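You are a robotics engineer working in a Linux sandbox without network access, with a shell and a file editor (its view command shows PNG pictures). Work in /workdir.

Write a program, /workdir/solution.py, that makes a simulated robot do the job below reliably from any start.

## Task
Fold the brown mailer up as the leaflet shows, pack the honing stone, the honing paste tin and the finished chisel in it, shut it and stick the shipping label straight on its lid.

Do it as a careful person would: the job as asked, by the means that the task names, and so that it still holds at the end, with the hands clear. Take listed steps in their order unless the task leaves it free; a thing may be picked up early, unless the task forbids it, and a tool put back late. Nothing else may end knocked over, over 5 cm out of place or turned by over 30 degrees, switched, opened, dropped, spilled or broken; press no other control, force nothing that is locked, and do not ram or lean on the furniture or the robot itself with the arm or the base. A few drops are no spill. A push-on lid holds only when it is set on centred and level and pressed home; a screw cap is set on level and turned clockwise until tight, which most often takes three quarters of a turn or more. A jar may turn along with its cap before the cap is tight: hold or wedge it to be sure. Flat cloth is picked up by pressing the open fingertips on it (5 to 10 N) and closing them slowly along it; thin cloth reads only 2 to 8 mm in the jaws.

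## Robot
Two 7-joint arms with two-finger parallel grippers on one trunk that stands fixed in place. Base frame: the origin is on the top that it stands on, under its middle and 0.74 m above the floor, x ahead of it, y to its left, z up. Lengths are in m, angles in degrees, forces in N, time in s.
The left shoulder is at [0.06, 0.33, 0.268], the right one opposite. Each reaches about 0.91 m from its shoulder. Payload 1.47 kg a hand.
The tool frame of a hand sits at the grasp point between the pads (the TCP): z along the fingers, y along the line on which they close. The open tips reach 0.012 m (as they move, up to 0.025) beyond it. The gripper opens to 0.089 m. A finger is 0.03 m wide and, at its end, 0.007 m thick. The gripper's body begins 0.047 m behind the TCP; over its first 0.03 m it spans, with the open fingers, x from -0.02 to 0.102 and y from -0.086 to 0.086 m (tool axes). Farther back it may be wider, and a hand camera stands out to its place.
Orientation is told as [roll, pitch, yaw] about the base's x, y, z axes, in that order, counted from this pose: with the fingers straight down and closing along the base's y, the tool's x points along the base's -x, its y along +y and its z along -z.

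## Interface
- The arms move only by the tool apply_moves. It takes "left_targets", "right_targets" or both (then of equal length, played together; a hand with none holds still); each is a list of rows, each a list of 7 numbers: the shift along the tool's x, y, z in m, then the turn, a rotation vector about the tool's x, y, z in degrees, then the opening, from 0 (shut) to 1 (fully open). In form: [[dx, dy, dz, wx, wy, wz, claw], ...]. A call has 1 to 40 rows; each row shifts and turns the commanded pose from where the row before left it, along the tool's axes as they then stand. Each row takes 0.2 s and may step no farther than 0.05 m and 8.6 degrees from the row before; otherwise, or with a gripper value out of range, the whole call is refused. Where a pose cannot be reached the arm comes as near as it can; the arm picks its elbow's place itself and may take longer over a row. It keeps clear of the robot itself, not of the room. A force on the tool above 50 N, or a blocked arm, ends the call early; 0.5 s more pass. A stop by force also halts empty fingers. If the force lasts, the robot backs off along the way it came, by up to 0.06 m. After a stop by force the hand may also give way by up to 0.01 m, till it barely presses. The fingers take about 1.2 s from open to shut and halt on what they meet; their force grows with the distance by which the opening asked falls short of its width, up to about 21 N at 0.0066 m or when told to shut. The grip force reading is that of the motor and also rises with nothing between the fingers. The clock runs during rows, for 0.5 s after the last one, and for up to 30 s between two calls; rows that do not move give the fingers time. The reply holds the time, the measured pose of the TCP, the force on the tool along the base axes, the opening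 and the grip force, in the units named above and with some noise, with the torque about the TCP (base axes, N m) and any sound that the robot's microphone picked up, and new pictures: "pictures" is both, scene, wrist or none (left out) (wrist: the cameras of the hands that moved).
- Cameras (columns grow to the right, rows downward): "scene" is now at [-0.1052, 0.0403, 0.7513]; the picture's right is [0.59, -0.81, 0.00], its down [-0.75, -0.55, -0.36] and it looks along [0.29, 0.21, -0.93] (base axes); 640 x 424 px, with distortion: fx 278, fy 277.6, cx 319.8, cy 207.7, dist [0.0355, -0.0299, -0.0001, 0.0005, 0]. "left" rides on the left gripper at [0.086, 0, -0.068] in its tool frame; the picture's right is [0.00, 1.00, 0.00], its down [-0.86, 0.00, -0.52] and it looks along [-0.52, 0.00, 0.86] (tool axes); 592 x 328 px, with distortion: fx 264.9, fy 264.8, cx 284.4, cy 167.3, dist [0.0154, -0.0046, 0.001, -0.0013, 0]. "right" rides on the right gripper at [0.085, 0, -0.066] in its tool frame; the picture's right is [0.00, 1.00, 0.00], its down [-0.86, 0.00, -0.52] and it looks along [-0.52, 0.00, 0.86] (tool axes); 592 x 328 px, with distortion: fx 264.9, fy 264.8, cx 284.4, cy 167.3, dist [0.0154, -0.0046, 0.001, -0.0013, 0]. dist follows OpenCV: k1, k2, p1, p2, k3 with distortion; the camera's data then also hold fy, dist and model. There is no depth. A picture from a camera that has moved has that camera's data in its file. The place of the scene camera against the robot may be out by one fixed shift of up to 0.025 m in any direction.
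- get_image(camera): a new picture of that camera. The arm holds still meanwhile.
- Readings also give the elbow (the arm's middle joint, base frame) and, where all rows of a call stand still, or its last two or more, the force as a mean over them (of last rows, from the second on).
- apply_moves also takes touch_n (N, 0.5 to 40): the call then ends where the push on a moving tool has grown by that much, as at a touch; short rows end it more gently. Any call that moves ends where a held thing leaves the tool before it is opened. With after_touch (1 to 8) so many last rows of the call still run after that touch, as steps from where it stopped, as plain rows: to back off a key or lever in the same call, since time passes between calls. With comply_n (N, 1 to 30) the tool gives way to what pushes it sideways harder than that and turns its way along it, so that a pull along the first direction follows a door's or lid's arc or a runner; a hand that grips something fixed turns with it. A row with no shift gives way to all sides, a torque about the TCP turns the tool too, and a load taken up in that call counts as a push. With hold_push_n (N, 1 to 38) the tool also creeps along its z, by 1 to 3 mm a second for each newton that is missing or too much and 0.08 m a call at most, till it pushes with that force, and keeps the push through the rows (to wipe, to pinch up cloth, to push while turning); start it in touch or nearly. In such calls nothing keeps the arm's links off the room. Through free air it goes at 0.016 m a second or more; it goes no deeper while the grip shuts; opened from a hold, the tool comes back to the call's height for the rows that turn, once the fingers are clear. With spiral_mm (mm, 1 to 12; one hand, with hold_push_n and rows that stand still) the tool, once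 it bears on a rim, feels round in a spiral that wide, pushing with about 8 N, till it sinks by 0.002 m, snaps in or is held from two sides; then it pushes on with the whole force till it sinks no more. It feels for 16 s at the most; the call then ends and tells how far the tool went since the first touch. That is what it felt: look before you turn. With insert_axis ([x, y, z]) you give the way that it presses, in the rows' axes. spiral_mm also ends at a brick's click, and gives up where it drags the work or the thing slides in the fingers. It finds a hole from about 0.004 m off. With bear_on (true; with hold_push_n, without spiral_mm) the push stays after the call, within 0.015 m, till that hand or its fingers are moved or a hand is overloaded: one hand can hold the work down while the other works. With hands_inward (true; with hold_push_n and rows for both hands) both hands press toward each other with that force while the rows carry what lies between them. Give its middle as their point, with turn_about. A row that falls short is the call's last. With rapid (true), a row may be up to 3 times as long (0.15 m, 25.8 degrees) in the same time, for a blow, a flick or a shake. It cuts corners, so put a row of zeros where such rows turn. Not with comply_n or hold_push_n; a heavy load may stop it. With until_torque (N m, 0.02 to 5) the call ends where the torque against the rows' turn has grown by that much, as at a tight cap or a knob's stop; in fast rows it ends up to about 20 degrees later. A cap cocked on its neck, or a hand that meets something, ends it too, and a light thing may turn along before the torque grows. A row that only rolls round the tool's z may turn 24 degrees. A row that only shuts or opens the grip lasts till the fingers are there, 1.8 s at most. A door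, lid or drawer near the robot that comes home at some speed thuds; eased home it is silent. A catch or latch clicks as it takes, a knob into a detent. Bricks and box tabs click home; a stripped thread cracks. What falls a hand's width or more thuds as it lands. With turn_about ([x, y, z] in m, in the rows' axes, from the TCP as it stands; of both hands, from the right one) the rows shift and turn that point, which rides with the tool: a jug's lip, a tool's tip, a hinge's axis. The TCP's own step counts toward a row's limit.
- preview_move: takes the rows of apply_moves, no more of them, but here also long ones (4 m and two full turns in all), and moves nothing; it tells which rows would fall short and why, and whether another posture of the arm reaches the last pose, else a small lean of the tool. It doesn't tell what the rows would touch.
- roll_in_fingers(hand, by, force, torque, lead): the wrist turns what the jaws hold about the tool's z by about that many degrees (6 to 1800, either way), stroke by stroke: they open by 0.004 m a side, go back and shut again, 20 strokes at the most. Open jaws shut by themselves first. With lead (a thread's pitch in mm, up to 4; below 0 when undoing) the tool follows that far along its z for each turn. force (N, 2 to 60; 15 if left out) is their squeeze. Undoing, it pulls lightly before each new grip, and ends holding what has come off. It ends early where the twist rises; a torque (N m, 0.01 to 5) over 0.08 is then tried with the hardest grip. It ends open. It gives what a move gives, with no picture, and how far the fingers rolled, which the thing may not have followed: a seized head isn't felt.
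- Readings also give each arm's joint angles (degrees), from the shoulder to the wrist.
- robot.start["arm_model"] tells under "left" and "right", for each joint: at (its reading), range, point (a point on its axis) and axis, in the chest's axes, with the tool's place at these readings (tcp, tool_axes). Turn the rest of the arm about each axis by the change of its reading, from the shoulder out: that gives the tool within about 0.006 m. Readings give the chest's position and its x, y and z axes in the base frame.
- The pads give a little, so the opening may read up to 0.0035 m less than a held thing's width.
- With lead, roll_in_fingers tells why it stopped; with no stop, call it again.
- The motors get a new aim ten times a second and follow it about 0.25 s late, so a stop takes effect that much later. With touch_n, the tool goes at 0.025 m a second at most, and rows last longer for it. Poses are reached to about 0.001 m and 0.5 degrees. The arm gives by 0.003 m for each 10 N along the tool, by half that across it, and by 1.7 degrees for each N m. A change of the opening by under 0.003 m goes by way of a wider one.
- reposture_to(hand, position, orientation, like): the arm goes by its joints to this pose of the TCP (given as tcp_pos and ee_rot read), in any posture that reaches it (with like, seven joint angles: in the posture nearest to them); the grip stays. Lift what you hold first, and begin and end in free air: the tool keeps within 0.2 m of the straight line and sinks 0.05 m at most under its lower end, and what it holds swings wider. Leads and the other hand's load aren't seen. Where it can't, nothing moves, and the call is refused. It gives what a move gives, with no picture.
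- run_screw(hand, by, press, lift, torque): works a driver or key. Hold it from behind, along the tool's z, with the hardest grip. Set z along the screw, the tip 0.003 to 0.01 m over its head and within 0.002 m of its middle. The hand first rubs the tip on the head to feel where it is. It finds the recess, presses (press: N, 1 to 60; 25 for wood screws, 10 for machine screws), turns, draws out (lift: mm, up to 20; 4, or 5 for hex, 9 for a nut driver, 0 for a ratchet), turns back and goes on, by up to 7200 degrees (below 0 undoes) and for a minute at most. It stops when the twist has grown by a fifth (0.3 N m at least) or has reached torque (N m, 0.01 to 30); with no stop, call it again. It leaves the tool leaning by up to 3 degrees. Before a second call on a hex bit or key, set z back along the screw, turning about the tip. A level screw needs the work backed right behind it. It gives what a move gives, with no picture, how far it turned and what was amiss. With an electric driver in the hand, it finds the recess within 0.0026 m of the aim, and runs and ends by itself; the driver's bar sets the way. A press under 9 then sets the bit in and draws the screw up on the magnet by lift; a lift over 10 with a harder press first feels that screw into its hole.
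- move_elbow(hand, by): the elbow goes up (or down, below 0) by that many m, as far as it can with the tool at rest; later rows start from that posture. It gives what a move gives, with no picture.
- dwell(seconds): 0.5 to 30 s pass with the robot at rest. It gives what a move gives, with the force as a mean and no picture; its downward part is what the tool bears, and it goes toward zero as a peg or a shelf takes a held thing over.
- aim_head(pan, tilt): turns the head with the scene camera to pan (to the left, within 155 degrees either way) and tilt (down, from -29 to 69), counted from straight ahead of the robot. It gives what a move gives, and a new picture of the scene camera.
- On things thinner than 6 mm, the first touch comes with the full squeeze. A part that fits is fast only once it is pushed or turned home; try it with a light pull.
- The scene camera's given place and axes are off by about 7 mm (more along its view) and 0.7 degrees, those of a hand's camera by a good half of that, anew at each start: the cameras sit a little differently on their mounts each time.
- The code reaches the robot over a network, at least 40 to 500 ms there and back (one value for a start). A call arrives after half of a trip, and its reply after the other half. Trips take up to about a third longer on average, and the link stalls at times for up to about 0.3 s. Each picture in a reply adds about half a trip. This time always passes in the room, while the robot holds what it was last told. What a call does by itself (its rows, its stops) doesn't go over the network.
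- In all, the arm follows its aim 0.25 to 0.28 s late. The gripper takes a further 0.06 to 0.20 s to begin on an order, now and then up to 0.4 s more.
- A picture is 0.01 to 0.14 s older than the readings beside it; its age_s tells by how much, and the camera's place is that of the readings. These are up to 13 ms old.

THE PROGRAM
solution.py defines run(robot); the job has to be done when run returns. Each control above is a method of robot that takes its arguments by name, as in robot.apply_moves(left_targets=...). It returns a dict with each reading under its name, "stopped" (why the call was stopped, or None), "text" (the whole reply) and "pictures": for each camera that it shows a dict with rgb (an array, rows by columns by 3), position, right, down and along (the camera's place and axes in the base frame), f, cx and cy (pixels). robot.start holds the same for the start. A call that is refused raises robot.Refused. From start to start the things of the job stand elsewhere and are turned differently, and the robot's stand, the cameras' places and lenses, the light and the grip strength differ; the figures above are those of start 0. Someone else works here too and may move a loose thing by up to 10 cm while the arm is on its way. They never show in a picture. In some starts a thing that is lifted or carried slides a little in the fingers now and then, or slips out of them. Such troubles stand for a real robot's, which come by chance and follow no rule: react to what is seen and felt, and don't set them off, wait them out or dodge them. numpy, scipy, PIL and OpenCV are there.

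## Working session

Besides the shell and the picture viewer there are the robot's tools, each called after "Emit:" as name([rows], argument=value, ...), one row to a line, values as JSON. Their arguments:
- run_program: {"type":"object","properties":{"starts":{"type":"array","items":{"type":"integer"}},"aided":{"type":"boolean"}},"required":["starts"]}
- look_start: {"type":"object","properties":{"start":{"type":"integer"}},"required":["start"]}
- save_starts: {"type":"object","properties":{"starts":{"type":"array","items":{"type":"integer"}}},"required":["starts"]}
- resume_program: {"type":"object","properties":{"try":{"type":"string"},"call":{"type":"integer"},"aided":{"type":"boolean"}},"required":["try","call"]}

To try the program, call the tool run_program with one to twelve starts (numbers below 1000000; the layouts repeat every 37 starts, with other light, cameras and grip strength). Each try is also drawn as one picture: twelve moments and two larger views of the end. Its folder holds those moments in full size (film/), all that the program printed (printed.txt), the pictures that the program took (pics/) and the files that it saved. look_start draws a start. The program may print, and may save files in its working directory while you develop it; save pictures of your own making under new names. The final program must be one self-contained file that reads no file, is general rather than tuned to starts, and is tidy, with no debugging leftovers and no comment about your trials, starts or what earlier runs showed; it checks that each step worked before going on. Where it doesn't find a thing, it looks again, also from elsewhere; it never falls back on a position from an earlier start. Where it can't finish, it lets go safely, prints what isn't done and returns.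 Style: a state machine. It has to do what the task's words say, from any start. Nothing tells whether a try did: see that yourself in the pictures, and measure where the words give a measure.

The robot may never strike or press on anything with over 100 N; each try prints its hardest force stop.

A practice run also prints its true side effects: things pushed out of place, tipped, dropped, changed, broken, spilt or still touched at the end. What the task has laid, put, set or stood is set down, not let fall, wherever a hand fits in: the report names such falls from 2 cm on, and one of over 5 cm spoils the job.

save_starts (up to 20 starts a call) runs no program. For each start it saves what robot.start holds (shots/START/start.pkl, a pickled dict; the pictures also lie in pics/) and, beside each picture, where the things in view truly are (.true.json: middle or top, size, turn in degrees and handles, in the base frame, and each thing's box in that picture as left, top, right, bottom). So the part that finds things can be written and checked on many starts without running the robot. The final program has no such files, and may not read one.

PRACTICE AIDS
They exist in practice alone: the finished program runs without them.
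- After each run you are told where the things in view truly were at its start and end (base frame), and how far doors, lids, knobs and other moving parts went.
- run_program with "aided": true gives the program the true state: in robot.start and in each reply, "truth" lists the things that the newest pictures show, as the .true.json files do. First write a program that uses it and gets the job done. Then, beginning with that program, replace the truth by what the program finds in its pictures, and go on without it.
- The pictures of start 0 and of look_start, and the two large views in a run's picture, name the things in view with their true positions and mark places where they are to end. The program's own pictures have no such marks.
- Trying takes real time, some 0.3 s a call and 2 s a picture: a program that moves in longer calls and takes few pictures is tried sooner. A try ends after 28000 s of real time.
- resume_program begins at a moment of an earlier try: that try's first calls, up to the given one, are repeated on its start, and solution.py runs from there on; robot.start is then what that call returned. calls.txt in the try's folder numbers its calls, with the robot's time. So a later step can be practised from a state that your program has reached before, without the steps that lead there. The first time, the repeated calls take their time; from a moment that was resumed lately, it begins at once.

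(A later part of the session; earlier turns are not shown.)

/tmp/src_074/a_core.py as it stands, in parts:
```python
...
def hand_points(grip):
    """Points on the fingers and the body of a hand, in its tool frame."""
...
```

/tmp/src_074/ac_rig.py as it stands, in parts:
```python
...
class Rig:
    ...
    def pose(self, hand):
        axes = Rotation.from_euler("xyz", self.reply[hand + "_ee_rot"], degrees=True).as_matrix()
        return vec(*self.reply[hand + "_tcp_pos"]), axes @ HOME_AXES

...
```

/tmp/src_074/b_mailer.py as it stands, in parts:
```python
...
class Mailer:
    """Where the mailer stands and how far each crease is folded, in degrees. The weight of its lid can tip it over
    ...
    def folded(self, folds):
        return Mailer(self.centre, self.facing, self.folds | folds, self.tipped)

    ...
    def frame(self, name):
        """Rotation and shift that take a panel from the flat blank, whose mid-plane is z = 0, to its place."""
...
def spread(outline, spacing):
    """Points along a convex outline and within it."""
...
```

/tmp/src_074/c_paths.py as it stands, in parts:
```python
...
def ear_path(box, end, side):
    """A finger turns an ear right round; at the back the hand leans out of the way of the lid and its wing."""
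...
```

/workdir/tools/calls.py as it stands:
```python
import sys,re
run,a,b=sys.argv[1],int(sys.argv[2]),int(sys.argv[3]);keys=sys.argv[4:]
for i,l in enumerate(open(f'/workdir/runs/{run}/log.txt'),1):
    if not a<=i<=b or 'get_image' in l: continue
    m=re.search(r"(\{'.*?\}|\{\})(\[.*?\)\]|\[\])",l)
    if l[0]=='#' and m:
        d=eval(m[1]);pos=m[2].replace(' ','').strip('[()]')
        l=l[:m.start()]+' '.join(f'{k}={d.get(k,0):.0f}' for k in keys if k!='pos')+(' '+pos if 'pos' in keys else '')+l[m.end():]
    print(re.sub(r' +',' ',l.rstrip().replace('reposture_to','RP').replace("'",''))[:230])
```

```bash
cd /workdir && cat src/f_room.py src/k_job.py
```

```text
# ---------------------------------------------------------------- finding room on the table

def stage_poses(stage, side, label_side):
    """For a mailer at the origin: the mailer, the points of it that must be on the table, and the most
    telling moments of that stage, each with the waypoints of one hand or both."""
    own, far, flat = near_hand(side), near_hand(-side), Mailer((0, 0), 0)
    if stage == "lift":
        moments = [{own: on_flat_lid(flat, side), far: base_lifted(flat, -side, tilt)} for tilt in (0, 90)]
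        return flat.folded({"front": 65}), [(-0.04, 0.1), (-0.04, -0.1)], moments + [{far: on_front_wall(flat, -side, 102)}]
    if stage in ("front", "back"):
        box, ahead = flat.folded(STARTED), 0.018 if stage == "front" else -0.01
        poses = front_path(box, side)[::16] if stage == "front" else back_path(box, side)[::8]
        feet = [(0.018, 0.19 * side), (ahead, 0.08 * side), (-0.02, 0)]
        return box, feet, [{own: on_flat_side(flat, side), far: pose} for pose in poses]
    if stage == "sides":
        box = flat.folded(EARS_IN)
        moments = [{far: on_back_ear(box, -side, 50, 0.33)}]
        moments += [{far: on_back_ear(box, -side, 84), own: pose} for pose in
                    lid_back_path(box.folded({"back": 84}), side)[::4] + [under_side(box, side)] + side_path(box, side)[18::18]]
        moments += [{own: on_side_wall(box, side), far: pose} for pose in [under_side(box, -side)] + side_path(box, -side)[18::18]]
        return box, [(0.02, 0.1), (0.02, -0.1)], moments
    if stage in ("tuck", ("wing", side)):
        box = flat.folded(TRAY)
        poses = [on_tuck(box, side, -6, 0), on_tuck(box, side, -52, 104)] if stage == "tuck" else [
            on_wing(box, side, 0, 0), on_wing(box, side, 6, 125), *pinch_path(box.folded({"lid": -1, ("wing", side): 62}), side)[::13]]
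        return box, [(0.035, -0.105 * side), (0.01, 0.105 * side)], [{far: on_side_top(box, -side), own: pose} for pose in poses]
    if stage == "finish":
        box = flat.folded(OPEN)
        way, stop = lowering_path(box, side), backstop(box, -side, 0.02)
        moments = [{own: way[0]}, {own: way[-1], far: moved(stop, 0.15 * UP)}]
        moments += [{own: pose, far: stop} for pose in (way[-1], on_lid(box, side, 0, 12, 0.65))]
        moments += [{near_hand(label_side): pose, near_hand(-label_side): on_laid_label(box, -label_side)}
                    for pose in (laying_path(box, label_side)[-1], off_label(box, label_side))]
        return box, [(0.05, 0.06), (0.05, -0.06)], moments
    box = flat.folded(WALLS_UP)
    back, front = ear_path(box, -1, side), ear_path(box, 1, side)
    moments = [{far: holding(box, -side, 89), own: pose} for pose in [backed(back[0], 0.05), *back[::7], *front[::21]]]
    return box, [(0.03, 0)], moments


BLANK_STAGES = {"lift": SIDES, "front": SIDES, "back": SIDES, ("ears", 1): (1,), ("ears", -1): (-1,), "sides": SIDES}
STAGES = BLANK_STAGES | {("wing", 1): (1,), ("wing", -1): (-1,), "tuck": SIDES, "finish": SIDES}
SWAPS = {"front": 0.3, "back": 0.15}        # the cost of changing hands before these stages


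def moving_costs(stage, first, second):
    """Of sliding the mailer between these poses before that stage; least where a hand holds it anyway."""
    distances = np.linalg.norm((second - first) * vec(1, 1, 0.002), axis=-1)
    return 0.5 * distances + (distances > 0.001) * (0.3 if stage == "back" else 0.02 if stage in BLANK_STAGES else 0.15)


def costs_to_come(poses, costs):
    """For each stage and pose: the least that the stages after it will cost."""
    later, rest = {}, 0
    for stage in reversed(STAGES):
        later[stage], total = rest, costs[stage] + rest
        total = np.minimum(total, total.min(0) + SWAPS[stage]) if stage in SWAPS else total.min(0)
        rest = (total[..., None, :] + moving_costs(stage, poses[:, None], poses)).min(-1)
    return later


def overlaps(points, poses, others):
    """At which of its poses a thing with these points comes close to the others, as seen from above."""
    return spatial.cKDTree(points[:, :2]).query(seen_from(others, poses)[..., :2], distance_upper_bound=0.02)[0].min(1) < 0.02


class Room:
    """Works out where on the table each stage of the work is done, and where things can wait."""

    def feeder_points(self, front=0.05):
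        """Points on the feeder, as far ahead as front: the label reaches beyond its body."""
        centre, facing = self.feeder
        top = spread(np.array([(front, 0.06), (front, -0.06), (-0.095, -0.06), (-0.095, 0.06)]), 0.015)
        return np.vstack([np.c_[top, np.full(len(top), z)] for z in (0, -0.035, -0.07)]) @ turn(UP, facing).T + centre

    def standing_points(self):
        points = self.box.points()
        return points[points[:, 2] > 0.01]

    def note_obstacles(self):
        if self.places:
            self.rig.keep_off(self.box.points(), self.feeder_points(), *(item.points() for item in self.items.values()),
                              hard=self.feeder_points(0.017))
        else:
            self.rig.keep_off([(x, y, 0.09) for x in np.arange(0, 0.5, 0.04) for y in np.arange(-0.8, 0.8, 0.04)])

    def awkwardness(self, hand, waypoints, about, margin, swivel=0):
        """A cost for each waypoint, which is nought where the arm is at ease and has room; and the arm's balls."""
        arm = self.rig.arms[hand]
        joints, off = arm.natural(np.array([pose[0] for pose in waypoints]), np.array([pose[1] for pose in waypoints]), swivel)
        centres, radii = balls = arm.balls(joints, waypoints[0][2])
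        gaps = (about.query(centres[:, :-UPPER_ARM_BALLS], distance_upper_bound=0.1)[0] - radii[:-UPPER_ARM_BALLS]).min(1)
        ease, wrist, elbow = arm.ease(joints, balls, self.rig.edge), np.degrees(joints[:, 5]), np.degrees(joints[:, 3])
        costs = 10 * (off > 0.003) + 3 * np.maximum(0, 0.06 - ease) + 40 * np.maximum(0, 0.012 - ease) + 40 * np.maximum(0, margin - gaps)
        return costs + 0.01 * np.maximum(0, 15 - wrist) + np.interp(elbow, (15, 45, 70), (1.5, 0.1, 0)), balls

    def rate(self, stage, side, poses):
        """For each pose of the mailer: how awkward that stage would be there, and the points that it takes up
        just above the table."""
        box, feet, moments = stage_poses(stage, side, self.label_side)
        about, card = self.rig.surroundings(self.feeder_points()), box.points(0.03)
        turns = Rotation.from_euler("z", poses[:, 2:], degrees=True).as_matrix()
        costs = 40 * np.maximum(0, placed(np.c_[feet, np.zeros(len(feet))], poses)[..., 0].max(1) - self.table[0])
        costs += 40 * np.maximum(0, 0.015 - self.feeder_tree.query(placed(card, poses), distance_upper_bound=0.1)[0].min(1))
        costs += 40 * np.maximum(0, np.where(card[:, 2] < 0.05, 0.012, -0.005) - trunk_gap(placed(card, poses))).max(1)
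        low, worst = [card[card[:, 2] < 0.035]], np.zeros(len(poses))
        for moment in moments:
            balls = []
            for hand, (place, axes, grip) in moment.items():
                cost, hull = self.awkwardness(hand, [(at[0], rotation @ axes, grip) for at, rotation in zip(placed(place[None], poses), turns)],
                                              about, 0.015)
                worst, fingers = np.maximum(worst, cost), place + hand_points(grip)[::7] @ axes.T
                balls.append(hull)
                low.append(fingers[fingers[:, 2] < 0.035])
            if len(balls) == 2:
                links = [balls_gap((a[0][:, HAND_BALLS + 3:], a[1][HAND_BALLS + 3:]), b) for a, b in (balls, balls[::-1])]
                worst = np.maximum(worst, 30 * np.maximum(0, 0.003 - balls_gap(*balls)) + 8 * np.maximum(0, 0.05 - np.min(links, 0)))
        return costs + worst, np.vstack(low)

    def plan_places(self):
        """Picks the hand that takes the label, a place and a side for each stage, and the hands for the front wall."""
        fixed, self.feeder_tree = self.rig.surroundings(), spatial.cKDTree(self.feeder_points())
        reaching = {side: self.awkwardness(near_hand(side), [on_label(self.label, side, 5, 0, 0.2, out) for out in (0, 0.05)], fixed, 0.01)
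                    for side in SIDES}
        self.label_side = min(SIDES, key=lambda side: reaching[side][0].max() - 0.05 * side)
        starts = {side: min((self.rate_start(side, lean), lean) for lean in (0, 8, 14, 20, 26)) for side in SIDES}
        ahead = min(self.table[0] - 0.03, 0.39)
        poses = np.array([(x, y, facing) for x in {0.365, *np.minimum(ahead + vec(0.05, 0.025, 0, -0.025, -0.05, -0.08), 0.39)}
                          for y in np.arange(-0.24, 0.25, 0.04) if self.table[1] + 0.15 < y < self.table[2] - 0.15
                          for facing in range(-30, 31, 10)])
        costs, lows = {}, {}
        for stage, sides in STAGES.items():
            rated, lows[stage] = zip(*(self.rate(stage, side, poses) for side in sides))
            costs[stage] = np.array(rated) + 0.001 * np.abs(poses[:, 2])
        costs["lift"] += [[starts[-side][0]] for side in SIDES]
        centres, radii = reaching[self.label_side][1]
        shut = spatial.cKDTree(Mailer((0, 0), 0, SHUT).points(0.03))
        gaps = shut.query(seen_from(np.vstack(centres), poses), distance_upper_bound=0.1)[0] - np.tile(radii, 2)
        costs["finish"] += 30 * np.maximum(0, 0.02 - gaps.min(1))
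        self.options = poses, costs, lows
        self.choose_places(list(STAGES))
        self.front_side = -self.places["lift"][1]
        self.base_lean = starts[self.front_side][1]

    def change_place(self):
        """Gives up the place of the stage that is due, as an arm has found no room there."""
        stages, (poses, costs, _) = self.stages_left(), self.options
        if not self.astray(stages[0], strict=True):
            place, side = self.places[stages[0]]
            near = (np.abs(poses - (*place.centre[:2], place.facing)) < (0.03, 0.03, 5)).all(1)
            costs[stages[0]][STAGES[stages[0]].index(side), near] += 1
            self.choose_places(stages)

    def choose_places(self, stages):
        """Stage by stage, the pose that is best with the way to it, the items in its way and all that comes after."""
        poses, costs, lows = self.options
        blank, last = Mailer((0, 0), 0, {"front": 65}).points(0.04), vec(*self.box.centre[:2], self.box.facing)
        items, later = [item.points()[:, :2] @ np.eye(2, 3) for item in self.items.values()], costs_to_come(poses, costs)
        for stage in stages:
            sides = STAGES[stage]
            moving, ways = blank if stage in BLANK_STAGES else lows[stage][0], [last + (poses - last) * part for part in (0.33, 0.67)]
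            narrow = min(0.015, self.feeder_tree.query(placed(blank, last[None]))[0].min() - 0.002)
            total = costs[stage] + moving_costs(stage, last, poses)
            total += 40 * np.maximum(0, narrow - np.min([
                self.feeder_tree.query(placed(moving, way), distance_upper_bound=0.02)[0].min(1) for way in ways], 0))
            for item in items:
                swept = np.any([overlaps(moving, way, item) for way in ways], 0)
                total += [0.07 * (swept | overlaps(low, poses, item)) for low in lows[stage]]
            if stage in SWAPS:
                total += [[SWAPS[stage] * (side != self.places["front" if stage == "back" else "lift"][1])] for side in sides]
            side, best = np.unravel_index((total + later[stage]).argmin(), total.shape)
            self.costs[stage] = total[side, best]  #DEBUG
            last = poses[best]
            self.places[stage] = Mailer(last[:2], last[2]), sides[side]
            self.zones[stage] = np.vstack([placed(lows[stage][side], last[None])[0], *(placed(moving, way[[best]])[0] for way in ways)])[:, :2]
            items = [item for item in items if spatial.distance.cdist(item[:, :2], self.zones[stage]).min() >= 0.02]

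    def rate_start(self, side, lean):
        """How awkward it would be to raise the front wall with the hand of that side, the other leaning that much."""
        box, about = self.box, self.rig.surroundings(self.feeder_points())
        edge = tip_at(box.at(FRONT + 0.055, 0.028 * side, 0.04), tool_axes(box.x), 0)
        work, balls = self.awkwardness(near_hand(side), [edge, on_front_wall(box, side, 65)], about, 0.01)
        hold, hull = self.awkwardness(near_hand(-side), [on_base(box, side, lean)], about, 0.01)
        return work.max() + hold[0] + 30 * max(0, 0.003 - balls_gap(balls, hull).min()) + 0.008 * lean

    def zone(self, stages):
        """What the mailer takes up now, and with the fingers in these stages."""
        front = self.box.folded({"front": 0}).at(FRONT + WALL + 0.02, np.linspace(-0.09, 0.09, 7)[:, None])
        return spatial.cKDTree(np.vstack([self.box.points()[:, :2], front[:, :2] if self.box.folds["front"] < 35 else np.zeros((0, 2)),
                                          *(self.zones[stage] for stage in stages)]))

    def in_the_way(self, stages):
        """The name of an item that lies in the way of these stages, or None."""
        zone = self.zone(stages)
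        gaps = {name: zone.query(item.points()[:, :2])[0].min() for name, item in self.items.items()}
        return min(gaps, key=gaps.get) if min(gaps.values(), default=1) < 0.017 else None

    def depots(self, item):
        """Free places for an item: on the table, and clear of the work that is left and of everything else."""
        zone = self.zone(self.stages_left())
        rest = spatial.cKDTree(np.vstack([self.feeder_points()] + [thing.points() for thing in self.items.values() if thing.name != item.name])[:, :2])
        poses = np.array([(x, y, facing) for x in np.arange(0.06, self.table[0], 0.025) for y in np.arange(self.table[1], self.table[2], 0.025)
                          for facing in range(0, 360, 45)])
        points = placed(Item(item.name, (0, 0, 0), 0).points(), poses)
        free = ((points[..., 0] < self.table[0] - 0.012) & (points[..., 1] > self.table[1] + 0.012) & (points[..., 1] < self.table[2] - 0.012)
                & (trunk_gap(points) > 0.02)).all(1)
        poses, points = poses[free], points[free, :, :2]
        room = np.minimum(zone.query(points, distance_upper_bound=0.1)[0].min(1) - 0.032, rest.query(points, distance_upper_bound=0.1)[0].min(1) - 0.04)
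        poses = poses[room > 0]
        return [Item(item.name, (x, y, 0), facing) for x, y, facing in poses[::len(poses) // 300 + 1]]


# ---------------------------------------------------------------- the job

MOST_TRIES = 4                      # at any one step


class Job(Handling, Seeing, Room, Folding, Packing, Labelling):
    """A state machine: what is seen and felt of the mailer and the things decides the next step."""

    def __init__(self, robot):
        self.rig = Rig(robot)
        self.box = self.label = self.feeder = self.taken = self.options = None
        self.latched = set()                # sides whose tabs were heard to click home
        self.table = vec(0.5, -0.8, 0.8)    # its front edge, right end and left end
        self.items, self.packed = {}, {}    # things on the table; places of those in the tray
        self.busy, self.cameras, self.places, self.zones, self.settled, self.tries = {}, {}, {}, {}, {}, {}
        self.costs = {}  #DEBUG
        self.label_state, self.try_number = "on its feeder", 1

    def begin(self, name):
        pass

    def stages_left(self):
        """The stages from the one that is due on. What is folded tells how far the work has come."""
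        folds, stages = self.box.folds, list(STAGES)
        ears = np.array([[folds[name, side] >= EAR_SET for name in ("front ear", "back ear")] for side in SIDES])
        if all(self.is_rolled(side) for side in SIDES):
            done = [True] * 6 + [folds["wing", 1] >= WING_SET, folds["wing", -1] >= WING_SET, folds["tuck"] >= 38]
        elif any(self.is_rolled(side) for side in SIDES):
            done = [True] * 5
        else:
            done = [*(ears.any() | (vec(folds["back"], folds["front"], folds["back"]) > (12, 78, 45))), *ears.all(1)]
        return stages[-1:] if folds["lid"] >= 80 else stages[(done + [False]).index(False):]

    def next_step(self):
        """The step that is due, with its arguments, or None when the job is done."""
        if not self.places:
            return (self.survey,)
        if self.box.tipped:
            return (self.right_mailer,)
        for name in ITEMS:
            if name not in self.items and name not in self.packed:
                return self.search, name
        folds, stages = self.box.folds, self.stages_left()
        if len(stages) > 1 and not any(self.holds(hand, "side wall") for hand in HANDS):
            name = self.in_the_way(stages)
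            if name:
                return self.shift_aside, name
        stage = stages[0]
        if stage == "lift":
            return (self.raise_front_wall if folds["front"] < 35 else self.start_back_wall,)
        if stage in ("front", "back"):
            return (self.crease_front_wall if stage == "front" else self.raise_back_wall,)
        if stage == "sides":
            first = self.places[stage][1]
            return self.fold_side, -first if self.is_rolled(first) else first
        if stage == "tuck":
            return (self.fold_tuck,)
        if stage != "finish":
            return self.fold_ears if stage[0] == "ears" else self.fold_wing, stage[1]
        if folds["lid"] < 80 and self.label_state != "in hand":
            for name in ITEMS:
                if name not in self.packed:
                    blocked = name == CHISEL and self.packed[STONE][0] > -0.034 and self.tries.get(("push_stone_back",), 0) < 2
                    return (self.push_stone_back,) if blocked else (self.pack, name)
            return (self.shut,)
        step = {"on its feeder": self.take_label, "in hand": self.lay_label, "laid": self.press_label}.get(self.label_state)
        return step and (step,)

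    def run(self):
        while step := self.next_step():
            name = (step[0].__name__, *step[1:])
            self.try_number = self.tries[name] = self.tries.get(name, 0) + 1
            if self.try_number > MOST_TRIES:
                print("gave up at the step:", *name)
                break
            self.begin(name)
            if trouble := self.attempt(*step):
                self.recover(trouble)
        if self.label_state == "in hand":
            self.attempt(self.return_label)
        self.free_hands()
        for part in self.undone():
            print("not done:", part)

    def attempt(self, action, *arguments):
        """Gives the trouble that ended the action, if there was any."""
        try:
            action(*arguments)
        except (Failed, self.rig.robot.Refused) as trouble:
            print("trouble:", trouble)
            for hand in HANDS:
                self.rig.resync(hand)
            return trouble
        return None

    def free_hands(self):
        """Each hand lets go, the one that holds the work last, and gets out of the way."""
        for hand in list(reversed(self.busy)):
            if self.busy[hand][0] in ITEMS:
                self.attempt(self.put_back, hand)
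            self.attempt(self.let_go, hand)
        for hand in [hand for hand in HANDS if self.attempt(self.stand_by, hand)]:
            self.attempt(self.stand_by, hand)

    def recover(self, trouble):
        self.free_hands()
        if self.places and self.attempt(self.observe, {}):
            self.attempt(self.search_mailer)
        if self.places and isinstance(trouble, NoWay):
            self.change_place()

    def undone(self):
        """What the task asks for and is not so."""
        if not self.places:
            return ["everything"]
        done = {"folding the mailer up": len(self.stages_left()) == 1}
        done |= {"packing the " + name: name in self.packed for name in ITEMS}
        done |= {"shutting the lid": self.box.folds["lid"] >= 80, "sticking the label on": self.label_state == "pressed",
                 "getting the label straight": self.label_state != "pressed" or abs(self.label[1] - self.box.facing) < 8}
        return [part for part in done if not done[part]]


def run(robot):
    Job(robot).run()
```

```bash
cd /workdir && cat src/a_core.py | sed -n 1,145p; sed -n 1,60p dev.py
```

```text
import contextlib
import re

import cv2
import numpy as np
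from scipy import ndimage, optimize, spatial
from scipy.spatial.transform import Rotation

HANDS = ("left", "right")
EX, EY, UP = np.eye(3)
SPAN = 0.089                        # full opening of a gripper
HOME_AXES = np.diag([-1.0, 1.0, -1.0])
SHOULDER = {"left": np.array([0.06, 0.33, 0.268]), "right": np.array([0.06, -0.33, 0.268])}
STILL = [(None,)]                   # a waypoint that stays where it is


class Failed(Exception):
    """A step could not be done, or its check showed that it did not work."""


class NoWay(Failed):
    """No free way was found for a hand."""


# ---------------------------------------------------------------- geometry

def vec(*values):
    return np.array(values, float)


def unit(v):
    return np.asarray(v, float) / np.linalg.norm(v)


def turn(axis, degrees):
    return Rotation.from_rotvec(np.radians(degrees) * unit(axis)).as_matrix()


def sin(degrees):
    return np.sin(np.radians(degrees))


def cos(degrees):
    return np.cos(np.radians(degrees))


def heading(v):
    return float(np.degrees(np.arctan2(v[1], v[0])))


def wrap(degrees, period=360.0):
    return (degrees + period / 2) % period - period / 2


def angle_between(a, b):
    return np.degrees(Rotation.from_matrix(a.T @ b).magnitude())


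def keyframes(table, count):
    """Evenly spaced rows between the rows of a table."""
    table = np.array(table, float)
    at = np.linspace(0, len(table) - 1, count)
    return np.stack([np.interp(at, np.arange(len(table)), column) for column in table.T], 1)


def level(degrees):
    """The level direction with that heading."""
    return vec(cos(degrees), sin(degrees), 0)


def framed(x, z):
    return np.stack([x, np.cross(z, x), z], 1)


def tool_axes(camera_side, lean_to=None, lean=0.0):
    """Fingers down, camera toward camera_side, then the wrist leaned toward lean_to."""
    axes = framed(level(heading(camera_side)), -UP)
    return axes if lean_to is None else turn(np.cross(UP, lean_to), lean) @ axes


def tip_reach(grip):
    """How far the fingertips stand beyond the TCP at this opening."""
    return np.interp(grip, [0, .12, .25, .38, .5, .62, .75, .88, 1],
                     [24.3, 24.9, 25.1, 24.8, 23.8, 22.1, 19.6, 16.2, 12.3]) / 1000


def tip_offset(axes, grip, side=None):
    """From the TCP to midway between the tips, or to the pad's end of the finger that lies toward side."""
    across = 0.0 if side is None else np.sign(axes[:, 1] @ side) * grip * SPAN / 2
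    return axes @ vec(0, across, tip_reach(grip))


def tip_at(point, axes, grip, side=None):
    """The waypoint that puts that tip at point."""
    return point - tip_offset(axes, grip, side), axes, grip


def moved(waypoint, by):
    return waypoint[0] + by, *waypoint[1:]


def backed(waypoint, by):
    """That waypoint, drawn back along the fingers."""
    return moved(waypoint, -by * waypoint[1][:, 2])


def turned(waypoint, pivot, rotation):
    return pivot + rotation @ (waypoint[0] - pivot), rotation @ waypoint[1], *waypoint[2:]


def view(target, bearing, distance, slant):
    """The waypoint at which a hand's camera looks at target from that bearing, slant degrees off the vertical."""
    axes = tool_axes(level(bearing), level(bearing), slant - 31)
    eye = target + distance * (sin(slant) * level(bearing) + cos(slant) * UP)
    return eye - axes @ vec(0.086, 0, -0.068), axes, None


def parked(hand):
    """Well out to its side, a hand looks down on that part of the table."""
    return view(vec(0.2, 0.48 * side_of(hand), 0), 25 * side_of(hand), 0.46, 38)


def hand_points(grip):
    """Points on the fingers and the body of a hand, in its tool frame."""
    half, reach = grip * SPAN * 500, tip_reach(grip) * 1000
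    finger = [(x, half + y, s) for x in (-15, -5, 5, 15) for y in (0, 6) for s in range(0, 39, 2)]
    back = [(half + 13, s) for s in range(8, 49, 2)] + [(half + 13 + 3.5 * k, 48 + k) for k in range(1, 11)]
    finger += [(x, y, s) for x in (-7, 7) for y, s in back + [(half + 48, 65), (half + 48, 72)]]
    points = [(x, side * y, reach - s) for x, y, s in finger for side in (1, -1)]
    for xs, y, zs in (((-28, 37), 52, (-46, -156)), ((-55, -30), 18, (-81, -118)), ((72, 115), 20, (-64, -101))):
        points += [(x, across, z) for x in np.linspace(*xs, 4) for across in np.linspace(-y, y, 5) for z in np.linspace(*zs, 6)]
    return np.array(points) / 1000


def other(hand):
    return "right" if hand == "left" else "left"


def side_of(hand):
    return 1 if hand == "left" else -1


def near_hand(side):
    """The hand on that side of the mailer."""
    return "left" if side > 0 else "right"
"""dev harness: loads src/*.py into one namespace, adds logging + truth"""
import sys, glob, time, pickle, os
for f in sorted(glob.glob('/workdir/src/*.py')): exec(compile(open(f).read(),f,'exec'),globals())
np.set_printoptions(precision=4,suppress=True,linewidth=220)
TRUTH={};REC=[]
class Spy:
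    def __init__(s,robot):
        s._r=robot;REC.append(('start',{},{a:b for a,b in robot.start.items() if a not in('pictures','truth','text')}));s.start=robot.start;s.Refused=robot.Refused;s.n=0;s.take(robot.start);s.quiet=False
    def take(s,rep):
        for t in rep.get('truth') or []: TRUTH[t['name'].replace('brown mailer ','')]=t
    def __getattr__(s,name):
        f=getattr(s._r,name)
        def g(**k):
            s.n+=1;rep=f(**k);s.take(rep);REC.append((name,k,{a:b for a,b in rep.items() if a not in('pictures','truth','text')}));pickle.dump(REC,open('rec.pkl','wb'))
            fr=sys._getframe(1);names=[]
            while fr:
                if fr.f_code.co_name not in('call','play','together','move','shift','run','<lambda>','<module>','g') and ('/workdir' in fr.f_code.co_filename or 'solution' in fr.f_code.co_filename): names.append(f'{fr.f_code.co_name}:{fr.f_lineno}')
                fr=fr.f_back
            hs=[h for h in HANDS if h+'_targets' in k or k.get('hand')==h or np.linalg.norm(rep.get(h+'_wrist_force',0))>2.5]
            extra=[l for l in rep['text'].split('\n') if not l.startswith(('left_','right_','time_s','chest','head','left joints','right joints','truth'))]
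            ex=' | '.join(extra).replace("the force on the tool changed by as much as was asked; the commanded pose now lies on the row's line, as far along as the tool got",'touch')[:230]
            o=f"#{s.n} {rep.get('time_s',0):.0f}s {'<'.join(names[:2])} {name if name!='apply_moves' else ''}"
            for h in hs: o+=f" {h[0]}{np.round(np.array(rep[h+'_tcp_pos'])*1e3,1)} F={rep[h+'_wrist_force']} w={rep[h+'_gripper_width']*1e3:.1f}"+(f" T={rep[h+'_ft_torque']} q={np.round(rep[h+'_joint angles']).astype(int)}" if VERB[0] else '')+(f" ELBOW{rep[h+'_elbow'][2]:.2f}" if rep[h+'_elbow'][2]<0.3 else '')
            if rep.get('truth'):
                T=rep['truth'];o+=' '+str({SHORT(t['name']):t['now'] for t in T if 'now' in t and abs(t['now'])>0.9})+str([(t['centre'],t['yaw'],t['tilt']) for t in T if t['name']=='brown mailer'])
            print(o,ex);return rep
        return g
VERB=[0]
def SHORT(n): return n.replace('brown mailer ','').replace('right ','+').replace('left ','-').replace(' wall','')
def log(): sys.stdout=open('log.txt','w',buffering=1)
def true_box():
    t=TRUTH['brown mailer'];R=turn(UP,t['yaw']-90);return vec(t['centre'][0],t['centre'][1],0),R[:,0],R[:,1]
def start_no(): return int(os.getcwd().split('start')[-1].split('_')[0].split('/')[0])
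def ang(n): return TRUTH[n]['now']
TNAME={'front':'front wall','back':'back wall','lid':'lid','tuck':'tuck flap'}
for _s,_n in((1,'right'),(-1,'left')):
    for _k,_v in(('front ear','front ear'),('back ear','back ear'),('outer','outer wall'),('top','wall top'),('inner','inner wall'),('wing','lid wing')): TNAME[_k,_s]=_n+' '+_v
def true_mailer(things,old=None):
    T={t['name'].replace('brown mailer ',''):t for t in things}
    b=T.get('brown mailer')
    folds=dict(old.folds) if old else {}
    for k,v in TNAME.items():
        if v in T: folds[k]=T[v]['now']
    if b is None and old is None: return None
    x0=[*b['centre'][:2],b['yaw']-90] if b else [*old.centre[:2],old.facing]
    def res(p):
        m=Mailer(p[:2],p[2],folds);o=[(p[0]-x0[0])*(1 if b else .01),(p[1]-x0[1])*(1 if b else .01),(p[2]-x0[2])*(.001 if b else 1e-5)]
        for k,v in TNAME.items():
            if v in T:
                R,sh=m.frame(PANELS[k][0]);out=R@PANELS[k][2];d=vec(*T[v]['pivot'])-(R@PANELS[k][1]+sh)
                if PANELS[k][0]=='base' or k[0] in('top','inner'): o+=list(d[:2])
                else: ax=np.cross(out,R[:,2]);o+=list((d-ax*(d@ax))[:2]*0.5)
        return o
    p=optimize.least_squares(res,x0,x_scale=[.001,.001,.3]).x
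    return Mailer(p[:2],p[2],folds)
EDGE=[.405,.432,.48,.489,.426,.399,.372,.48,.354,.474,.489,.387,.435,.48,.381,.372,.435,.354,.399,.351,.411,.387,.381,.489,.432,.375,.36,.432,.369,.423,.441,.429,.351,.471,.432,.408,.42]
EDGE=[v+.006 for v in EDGE];EDGE[26]=.312
YMIN=[.72-.005*v for v in (226,255,277,213,232,305,305,228,242,274,265,262,226,305,305,228,305,232,270,320,300,320,230,305,305,305,232,262,222,305,262,222,305,228,228,262,228)]
def table_of(n): n%=37;return vec(EDGE[n],YMIN[n]+.01,YMIN[n]+1.2)
def item_of(t): return Item(t['name'],(t['centre'][0],t['centre'][1],max(0,t['centre'][2]-SIZES[t['name']][2]/2-.0005)),t['yaw'])
```

```bash
cd /workdir && cat src/ac_rig.py
```

```text
# ---------------------------------------------------------------- moving

MARGINS = vec(0.035, 0.02, 0.018, 0.0)          # that an arm keeps in free air: see Rig.gaps
TIGHT_MARGINS = vec(0.012, 0.008, 0.004, -0.008)        # where there is no way with those
JOINT_WEIGHTS = vec(30, 30, 20, 25, 15, 15, 6)   # steps to the radian, when a way is looked over
LEAST_GAPS = vec(-0.012, -1, -0.018, -0.02)     # and at its work; the balls are larger than the arm


def rows_of(start, waypoints, step, swing):
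    """One pose per row. A waypoint is (position, axes, grip); what is left out or None stays."""
    (position, axes, grip), poses = start, []
    for waypoint in waypoints:
        given = (*waypoint, None, None)[:3]
        goal, goal_axes, grip = (old if new is None else new for new, old in zip(given, (position, axes, grip)))
        spin = Rotation.from_matrix(axes.T @ goal_axes).as_rotvec()
        rows = max(np.linalg.norm(goal - position) / step, np.degrees(np.linalg.norm(spin)) / swing)
        rows = max(1, int(np.ceil(rows - 1e-6)))
        for part in np.arange(1, rows + 1) / rows:
            poses.append((position + (goal - position) * part, axes @ Rotation.from_rotvec(spin * part).as_matrix(), grip))
        position, axes = goal, goal_axes
    return poses


class Rig:
    """The robot, with the commanded pose of each hand kept in the base frame."""

    def __init__(self, robot):
        self.robot = robot
        self.reply = robot.start
        self.arms = {hand: Arm(hand, robot.start) for hand in HANDS}
        self.aim, self.grip = {}, {}
        self.loaded = set()         # hands whose commanded pose has crept away in a force-controlled move
        self.load = {hand: np.zeros((0, 3)) for hand in HANDS}      # points of what a hand carries, in its tool frame
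        self.edge = 0.5             # of the table, ahead of the robot
        self.clicks = 0             # heard so far
        self.keep_off()
        for hand in HANDS:
            self.resync(hand)
            self.grip[hand] = float(np.clip(self.width(hand) / SPAN, 0, 1))

    def call(self, name, **arguments):
        reply = getattr(self.robot, name)(**arguments)
        self.clicks += str(reply.get("heard")).count("click")
        self.reply = {**self.reply, **reply}
        return self.reply

    def pose(self, hand):
        axes = Rotation.from_euler("xyz", self.reply[hand + "_ee_rot"], degrees=True).as_matrix()
        return vec(*self.reply[hand + "_tcp_pos"]), axes @ HOME_AXES

    def joints(self, hand):
        return np.radians(self.reply[hand + "_joint angles"])

    def balls(self, hand):
        return self.arms[hand].balls(self.joints(hand)[None], self.width(hand) / SPAN)

    def width(self, hand):
        return self.reply[hand + "_gripper_width"]

    def force(self, hand):
        return vec(*self.reply[hand + "_wrist_force"])

    def tip(self, hand, side=None):
        position, axes = self.pose(hand)
        return position + tip_offset(axes, self.width(hand) / SPAN, side)

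    def resync(self, hand):
        self.aim[hand] = self.pose(hand)

    def play(self, paths, step=0.045, swing=8.4, carrying=False, **options):
        """Runs waypoints for one or both hands. Returns why the move ended early, or None.
        Card that slips off the fingers ends it only when they are carrying."""
        plans = {hand: rows_of((*self.aim[hand], self.grip[hand]), path, step, swing) for hand, path in paths.items()}
        length = max(len(plan) for plan in plans.values())
        for hand, plan in plans.items():
            self.check(hand, plan)
        for plan in plans.values():
            plan += plan[-1:] * (length - len(plan))
        for first in range(0, length, 40):
            targets = {}
            for hand, plan in plans.items():
                rows = targets[hand + "_targets"] = []
                for goal, goal_axes, grip in plan[first:first + 40]:
                    position, axes = self.aim[hand]
                    spin = np.degrees(Rotation.from_matrix(axes.T @ goal_axes).as_rotvec())
                    rows.append([float(v) for v in (*(axes.T @ (goal - position)), *spin, grip)])
                    self.aim[hand], self.grip[hand] = (goal, goal_axes), grip
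            reply = self.call("apply_moves", **targets, **options)
            short = np.array(re.findall(r"short by ([\d.]+) m and ([\d.]+) degrees", reply["text"]), float).reshape(-1, 2)
            reason = reply["stopped"] or ("out of reach" if (short > (0.006, 6)).any() else None)
            for hand in plans:
                if "hold_push_n" in options:
                    self.loaded.add(hand)
                if reason or len(short) or hand in self.loaded:
                    self.resync(hand)
                if "hold_push_n" not in options:
                    self.loaded.discard(hand)
            if reason and "held thing left" in reason and not carrying:
                row = re.search(r"row (\d+)", reason)
                rest = first + int(row[1]) - 1 if row else min(first + 40, length) - 1
                return self.play({hand: plan[rest:] for hand, plan in plans.items()}, step, swing, **options)
            if reason:
                return reason
        return None

    def check(self, hand, poses):
        """Refuses poses on which the arm would come to harm."""
        postures, reached = self.arms[hand].follow(self.joints(hand)[None], poses)
        if not reached.all():
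            raise NoWay("a pose is out of the " + hand + " arm's reach")
        gaps = self.gaps(hand, postures[0], poses[-1][2])
        if (gaps.min(0) < np.minimum(gaps[0] - 0.004, LEAST_GAPS)).any():
            self.why = gaps[0], gaps.min(0)  #DEBUG
            raise NoWay("the " + hand + " arm has no room for a move")

    def together(self, paths, **options):
        """As play, where nothing but a touch that was asked for may end the move. Tells whether one did."""
        reason = self.play(paths, **options)
        if reason and "changed by as much as was asked" not in reason:
            raise (NoWay if reason == "out of reach" else Failed)("a move ended early: " + reason)
        return bool(reason)

    def move(self, hand, waypoints, **options):
        return self.together({hand: waypoints}, **options)

    def shift(self, hand, by, grip=None, **options):
        return self.move(hand, [(self.aim[hand][0] + by, None, grip)], **options)

    def set_grip(self, hand, grip):
        return self.move(hand, [(None, None, grip)])

    def withdraw(self, hand, by):
        """Draws a hand back along its fingers, or as nearly so as the arm can."""
        back = -self.aim[hand][1][:, 2]
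        for direction, part in ((back, 1), (back + UP, 1), (UP, 1), (back, 0.5), (UP, 0.5)):
            try:
                return self.shift(hand, part * by * unit(direction))
            except NoWay:
                continue
        return None

    def travel(self, hand, goal, then=(), carrying=False, margins=MARGINS):
        """Brings a hand to goal through free air, in a posture from which it can go on along the waypoints then."""
        start = (*self.aim[hand], self.grip[hand])
        goal = rows_of(start, [goal], 9, 360)[-1]
        lifted, first = self.clear_of(hand, self.joints(hand), start)
        for posture in self.postures_for(hand, goal, then):
            hover, last = self.clear_of(hand, posture, goal)
            way = carrying and self.way_between(hand, first, last, margins, self.edge - 0.015)
            way = way or self.way_between(hand, first, last, margins)
            if way is not None:
                break
        else:
            raise NoWay("no free way was found for the " + hand + " hand")
        if lifted is not start:
            self.move(hand, [lifted], carrying=carrying)
        way = np.vstack([self.arms[hand].stops(a, b) for a, b in zip(way, way[1:])])
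        places, axes = self.arms[hand].chain(way)[:2]
        places[-1], axes[-1] = hover[:2]
        for posture, pose in zip(way, zip(places, axes)):
            self.swing(hand, posture, pose, carrying)
        if hover is not goal or goal[2] != start[2]:
            self.move(hand, [hover, goal], carrying=carrying)

    def swing(self, hand, posture, pose, carrying):
        """Goes straight to a posture, joint by joint; where the robot will not, the hand takes that way in rows."""
        orientation = Rotation.from_matrix(pose[1] @ HOME_AXES).as_euler("xyz", degrees=True)
        for _ in range(2):
            try:
                reason = self.call("reposture_to", hand=hand, position=pose[0].tolist(), orientation=orientation.tolist(),
                                   like=np.degrees(posture).tolist())["stopped"]
            except self.robot.Refused:
                places, axes = self.arms[hand].chain(np.linspace(self.joints(hand), posture, 16)[1:-1])[:2]
                self.move(hand, [*zip(places, axes), pose], carrying=carrying)
                return
            self.loaded.discard(hand)
            self.aim[hand] = self.pose(hand) if reason else pose
            if not reason:
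                return
            if carrying or "held thing left" not in reason:
                break
        raise Failed("a move ended early: " + reason)

    def postures_for(self, hand, goal, then):
        """The postures in which the arm can take a pose and the waypoints after it; the roomiest first."""
        arm, swivels = self.arms[hand], vec(0, 25, -25, 50, -50)
        joints, off = arm.natural(np.tile(goal[0], (5, 1)), np.tile(goal[1], (5, 1, 1)), swivels)
        postures, reached = arm.follow(joints, [goal] + rows_of(goal, then, 0.06, 15))
        gaps = np.array([self.gaps(hand, row[1:], goal[2]).min(0) for row in postures])
        room = np.minimum(gaps - MARGINS, 0.02)[:, [0, 2, 3]].sum(1) - 0.0001 * np.abs(swivels)
        fit = reached.all(1) & (off < 0.003) & (gaps >= LEAST_GAPS + 0.004).all(1)
        self.why = fit.sum(), reached.all(1).sum(), gaps[room.argmax()].round(3), self.gaps(hand, postures[room.argmax(), 1:], goal[2]).argmin(0)  #DEBUG
        return [postures[k, 1] for k in np.argsort(-room) if fit[k]][:2]

    def clear_of(self, hand, posture, pose):
        """The nearest pose above or behind this one in which the hand has room all round, and its posture."""
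        options = []
        for direction in (UP, -pose[1][:, 2], unit(UP + 2 * side_of(hand) * EY)):
            poses = [pose] + [(pose[0] + by * direction, *pose[1:]) for by in np.arange(0.015, 0.22, 0.015)]
            (postures,), (reached,) = self.arms[hand].follow(posture[None], poses)
            gaps = np.minimum(*(self.gaps(hand, postures[1:], grip) for grip in (pose[2], self.grip[hand])))
            fit = np.logical_and.accumulate(reached & (gaps >= np.minimum(gaps[0] - 0.002, LEAST_GAPS + 0.004)).all(1))
            room = np.where(fit, np.minimum(gaps - MARGINS, 0.005) @ vec(0.5, 1, 0.5, 0) - 0.0004 * np.arange(len(gaps)), -1)
            end = room.argmax()
            options.append((room[end] + 3 * gaps[:end + 1, 1].min(), poses[end], postures[end + 1]))
        return max(options, key=lambda option: option[0])[1:]

    def way_between(self, hand, first, last, margins, bound=np.inf):
        """Postures from first to last, with room for the arm on the straight way from each to the next, and with the
        hand no farther ahead than bound; or None. Trees of such ways are grown from both ends till they meet."""
        arm, ends = self.arms[hand], np.array([first, last])
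        end_places, end_gaps = arm.chain(ends)[0], self.gaps(hand, ends, self.grip[hand])

        def farthest(a, b):
            """How far the arm gets on the way from a to b."""
            postures = np.linspace(a, b, int(np.abs(b - a) @ JOINT_WEIGHTS) + 3)
            places = arm.chain(postures)[0]
            away = 0.15 * np.linalg.norm(places[:, None] - end_places, axis=2)
            needed = np.minimum(margins, (end_gaps - 0.005 + away[..., None]).min(1))
            free = (self.gaps(hand, postures, self.grip[hand]) >= needed).all(1)
            free &= places[:, 0] < max(bound, end_places[:, 0].max() + 0.01)
            return b if free.all() else postures[max(0, free.argmin() - 3)]

        def grow(tree, toward):
            branch = tree[np.linalg.norm((np.array([way[-1] for way in tree]) - toward) * JOINT_WEIGHTS, axis=1).argmin()]
            end = farthest(branch[-1], toward)
            if np.abs(end - branch[-1]).max() < 0.05 and end is not toward:
                return branch
            tree.append(branch + [end])
            return tree[-1]

        if farthest(first, last) is last:
            return [first, last]
        trees = [[first]], [[last]]
        for number, posture in enumerate(arm.sample(ends, 400)):
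            way = grow(trees[number % 2], posture)
            rest = grow(trees[1 - number % 2], way[-1])
            if rest[-1] is way[-1]:
                way = (way + rest[-2::-1])[::-1 if number % 2 else 1]
                for at in range(len(way)):
                    seen = (k for k in range(len(way) - 1, at + 1, -1) if farthest(way[at], way[k]) is way[k])
                    del way[at + 1:next(seen, at + 1)]
                return way
        return None

    def lift_elbow(self, hand):
        """Brings up an elbow that has sunk to one side, while the hand stays."""
        arm, (position, axes) = self.arms[hand], self.pose(hand)
        postures = np.vstack([self.joints(hand), arm.natural(position[None], axes[None])[0]])
        sunk = np.diff(arm.chain(postures)[2][:, 3, 2])[0]
        gaps = self.gaps(hand, postures, self.grip[hand])
        if sunk > 0.008 and (gaps[1] > np.minimum(gaps[0], MARGINS) - 0.002).all():
            self.call("move_elbow", hand=hand, by=float(sunk))

    def gaps(self, hand, postures, grip):
        """For each posture, as in MARGINS: the arm's distance from the other one, the hand's and the arm's from what
        stands about, and its ease."""
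        arm = self.arms[hand]
        centres, radii = balls = arm.balls(postures, grip)
        places, axes = arm.chain(postures)[:2]
        centres = np.concatenate([places[:, None] + self.load[hand] @ axes.transpose(0, 2, 1), centres], 1)
        radii, split = np.r_[np.full(len(self.load[hand]), 0.015), radii], len(self.load[hand]) + HAND_BALLS
        about = self.obstacles.query(centres[:, :-UPPER_ARM_BALLS], distance_upper_bound=0.15)[0]
        about = np.minimum(about, centres[:, :-UPPER_ARM_BALLS, 2]) - radii[:-UPPER_ARM_BALLS]
        hard = self.hard.query(balls[0][:, :HAND_BALLS], distance_upper_bound=0.15)[0] - balls[1][:HAND_BALLS] - 0.008
        return np.stack([balls_gap((centres, radii), self.balls(other(hand))), about[:, :split].min(1),
                         np.c_[about[:, split:], hard].min(1), arm.ease(postures, balls, self.edge)], 1)

    def surroundings(self, *point_sets):
        return spatial.cKDTree(np.vstack([TRUNK, LEAFLET + self.edge * EX, *point_sets]))

    def keep_off(self, *point_sets, hard=np.zeros((0, 3))):
        """Notes what stands about. A hand at its work may touch these, but not the hard one."""
        self.obstacles, self.hard = self.surroundings(*point_sets), spatial.cKDTree(hard)

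    def push(self, hand, waypoints, direction, force, **options):
        """Runs waypoints while the hand keeps up a force along direction."""
        axis = [float(v) for v in self.aim[hand][1].T @ unit(direction)]
        return self.move(hand, waypoints, hold_push_n=force, insert_axis=axis, **options)

    def press(self, hand, force, bias=0.0):
        """From just above a surface: down to the touch, then a push that lasts while the other hand works.
        The arm pushes askew at first; that is taken out, but for the sideways force bias."""
        if not self.shift(hand, -0.03 * UP, touch_n=4, step=0.005):
            raise Failed("nothing was felt under the holding hand")
        self.push(hand, STILL * 3, -UP, force / 2, bear_on=True)
        for ahead, wanted in ((1.7, 0), (1, bias), (1, bias)):
            askew = ahead * self.force(hand) * vec(1, 1, 0) + wanted
            if ahead > 1 or np.linalg.norm(askew) > 2:
                self.push(hand, [(self.aim[hand][0] + 0.00055 * part * askew,) for part in (0.5, 1, 1)], -UP, force, bear_on=True)
```

```bash
cd /workdir && cat > /tmp/w1.py <<'E'
from dev import *
def gap(box,pose,name):
    R,s=box.frame(name);P=pose[0]+hand_points(0)@pose[1].T;L=(P-s)@R
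    pts=spread(PANELS[name][3],0.003);t=spatial.cKDTree(np.c_[pts,np.zeros(len(pts))])
    d=t.query(L)[0];i=d.argmin();return d[i]-.0015,L[i],hand_points(0)[i]
for back,lid in((66,11),(62,11),(56,9),(48,9)):
  for bb in (back,back+6):
    true=Mailer((0,0),0,WALLS_UP|{'back':back,'lid':lid});bel=true.folded({'back':bb})
    way=ear_path(bel,-1,1)
    print(back,bb,' '.join(f"{gap(true,p,('wing',1))[0]*1e3:.0f}{'b' if gap(true,p,('wing',1))[1][2]<0 else 'f'}" for p in way))
true=Mailer((0,0),0,WALLS_UP|{'back':66,'lid':11});way=ear_path(true,-1,1)
for p in way[::2]:
    g=gap(true,p,('wing',1));print((p[0]*1e3).round(),round(g[0]*1e3),(g[1]*1e3).round(),(g[2]*1e3).round())
E
PYTHONPATH=/workdir python /tmp/w1.py; grep -n -E "^#15[5-9] " runs/074_start99/log.txt | cut -c1-420;  python tools/calls.py 074_start130 184 194 '+lid wing' '+back ear' 'back' 'lid' 2>&1 | cut -c1-200
```

```text
185:#155 302s swing:172<travel:163 reposture_to l[297.5  43.4 145.9] F=[0.2, 0.2, 0.6] w=0.0 r[ 393.  -238.9   48.1] F=[0.0, -0.3, 3.0] w=2.8 {'front': 95.9, '-front ear': -34.3, 'back': 62.6, '+lid wing': 1.4, '+back ear': -1.0, '-back ear': -1.0}[([0.332, -0.203, 0.004], 90.0, 5)] 
186:#156 305s swing:172<travel:163 reposture_to l[223.5  -0.3  71.4] F=[-0.3, -1.1, 0.2] w=0.0 {'front': 95.7, '+back ear': -1.0, '-front ear': -34.3, '+lid wing': 1.4, 'back': 61.8}[([0.332, -0.203, 0.004], 90.0, 5)] 
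187:#157 311s fold_ears:144<act:110  l[ 278.9 -132.5   54.3] F=[1.2, 1.7, -0.5] w=0.0 r[ 393.7 -239.5   49.1] F=[0.1, -3.1, 3.7] w=3.0 {'+back ear': 168.4, 'front': 95.0, 'back': 46.3, '+lid wing': 108.1, '-front ear': -34.3, 'lid': 8.9, '+front ear': -34.3}[([0.332, -0.205, 0.004], 92.0, 4)] 
188:#158 314s fold_ears:145<act:110  l[299.8 -89.6  60.5] F=[-0.4, -0.4, 0.2] w=0.0 r[ 394.2 -239.3   49. ] F=[1.5, -0.7, 2.0] w=3.0 {'+back ear': 102.1, 'front': 94.9, '-front ear': -34.3, '+lid wing': 55.0, '+front ear': -34.3, 'back': 48.4}[([0.334, -0.204, 0.004], 91.0, 4)] 
189:#159 315s withdraw:139<let_go:22  l[304.4 -64.3 118.2] F=[-0.1, -0.5, -0.8] w=0.0 r[ 393.7 -239.1   48.5] F=[0.8, -1.2, 2.6] w=3.0 {'front': 96.0, '+back ear': 88.6, '+lid wing': 55.0, '-front ear': -34.3, '+front ear': -34.3, 'back': 49.4}[([0.333, -0.204, 0.005], 90.0, 5)] 
LOOK 23 1.3s (-1.6, 0.2, 0.1) {}
#155 267s swing:172<travel:163 RP l[319.2 6.5 115.9] F=[1.2, 0.2, -0.1] w=0.0 r[ 386.9 -249.4 50.8] F=[-0.5, 1.9, 5.2] w=3.3 +lid wing=1 +back ear=-1 back=63 lid=0
#156 269s swing:172<travel:163 RP l[260.2 22.4 84.6] F=[-0.2, 0.0, -0.1] w=0.0 r[ 387. -249.4 50.8] F=[-0.3, 1.7, 6.8] w=3.3 +lid wing=1 +back ear=-1 back=63 lid=0
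#157 270s travel:165<go:44 l[260.8 22. 69.3] F=[0.1, -0.4, -0.3] w=0.0 r[ 387. -249.5 50.7] F=[-1.8, 1.3, 5.6] w=3.3 +lid wing=1 +back ear=-1 back=63 lid=0
#158 275s fold_ears:144<act:110 l[ 293.6 -117.3 54.4] F=[0.5, 1.4, -1.1] w=0.0 r[ 387.9 -250.9 51.3] F=[0.0, -2.1, 5.3] w=3.3 +lid wing=106 +back ear=164 back=50 lid=8
#159 278s fold_ears:145<act:110 l[320. -81. 64.4] F=[0.2, 0.4, 0.0] w=0.0 r[ 388.3 -250.6 51.4] F=[0.8, -2.0, 5.5] w=3.3 +lid wing=54 +back ear=101 back=50 lid=0
#160 279s withdraw:139<let_go:22 l[326.7 -54.1 121. ] F=[-0.4, 0.0, -1.1] w=0.0 r[ 388.3 -250.5 51.2] F=[1.5, -1.4, 5.4] w=3.3 +lid wing=54 +back ear=86 back=50 lid=0
LOOK 24 2.3s (-1.7,-1.2, 0.1) +w:0/54 {+be: 85, back: 50}Traceback (most recent call last):
  File "/tmp/w1.py", line 1, in <module>
    from dev import *
  File "/workdir/dev.py", line 3, in <module>
    for f in sorted(glob.glob('/workdir/src/*.py')): exec(compile(open(f).read(),f,'exec'),globals())
                                                     ~~~~^^^^^^^^^^^^^^^^^^^^^^^^^^^^^^^^^^^^^^^^^^^^
  File "/workdir/src/a_core.py", line 4, in <module>
    import cv2
ModuleNotFoundError: No module named 'cv2'
```

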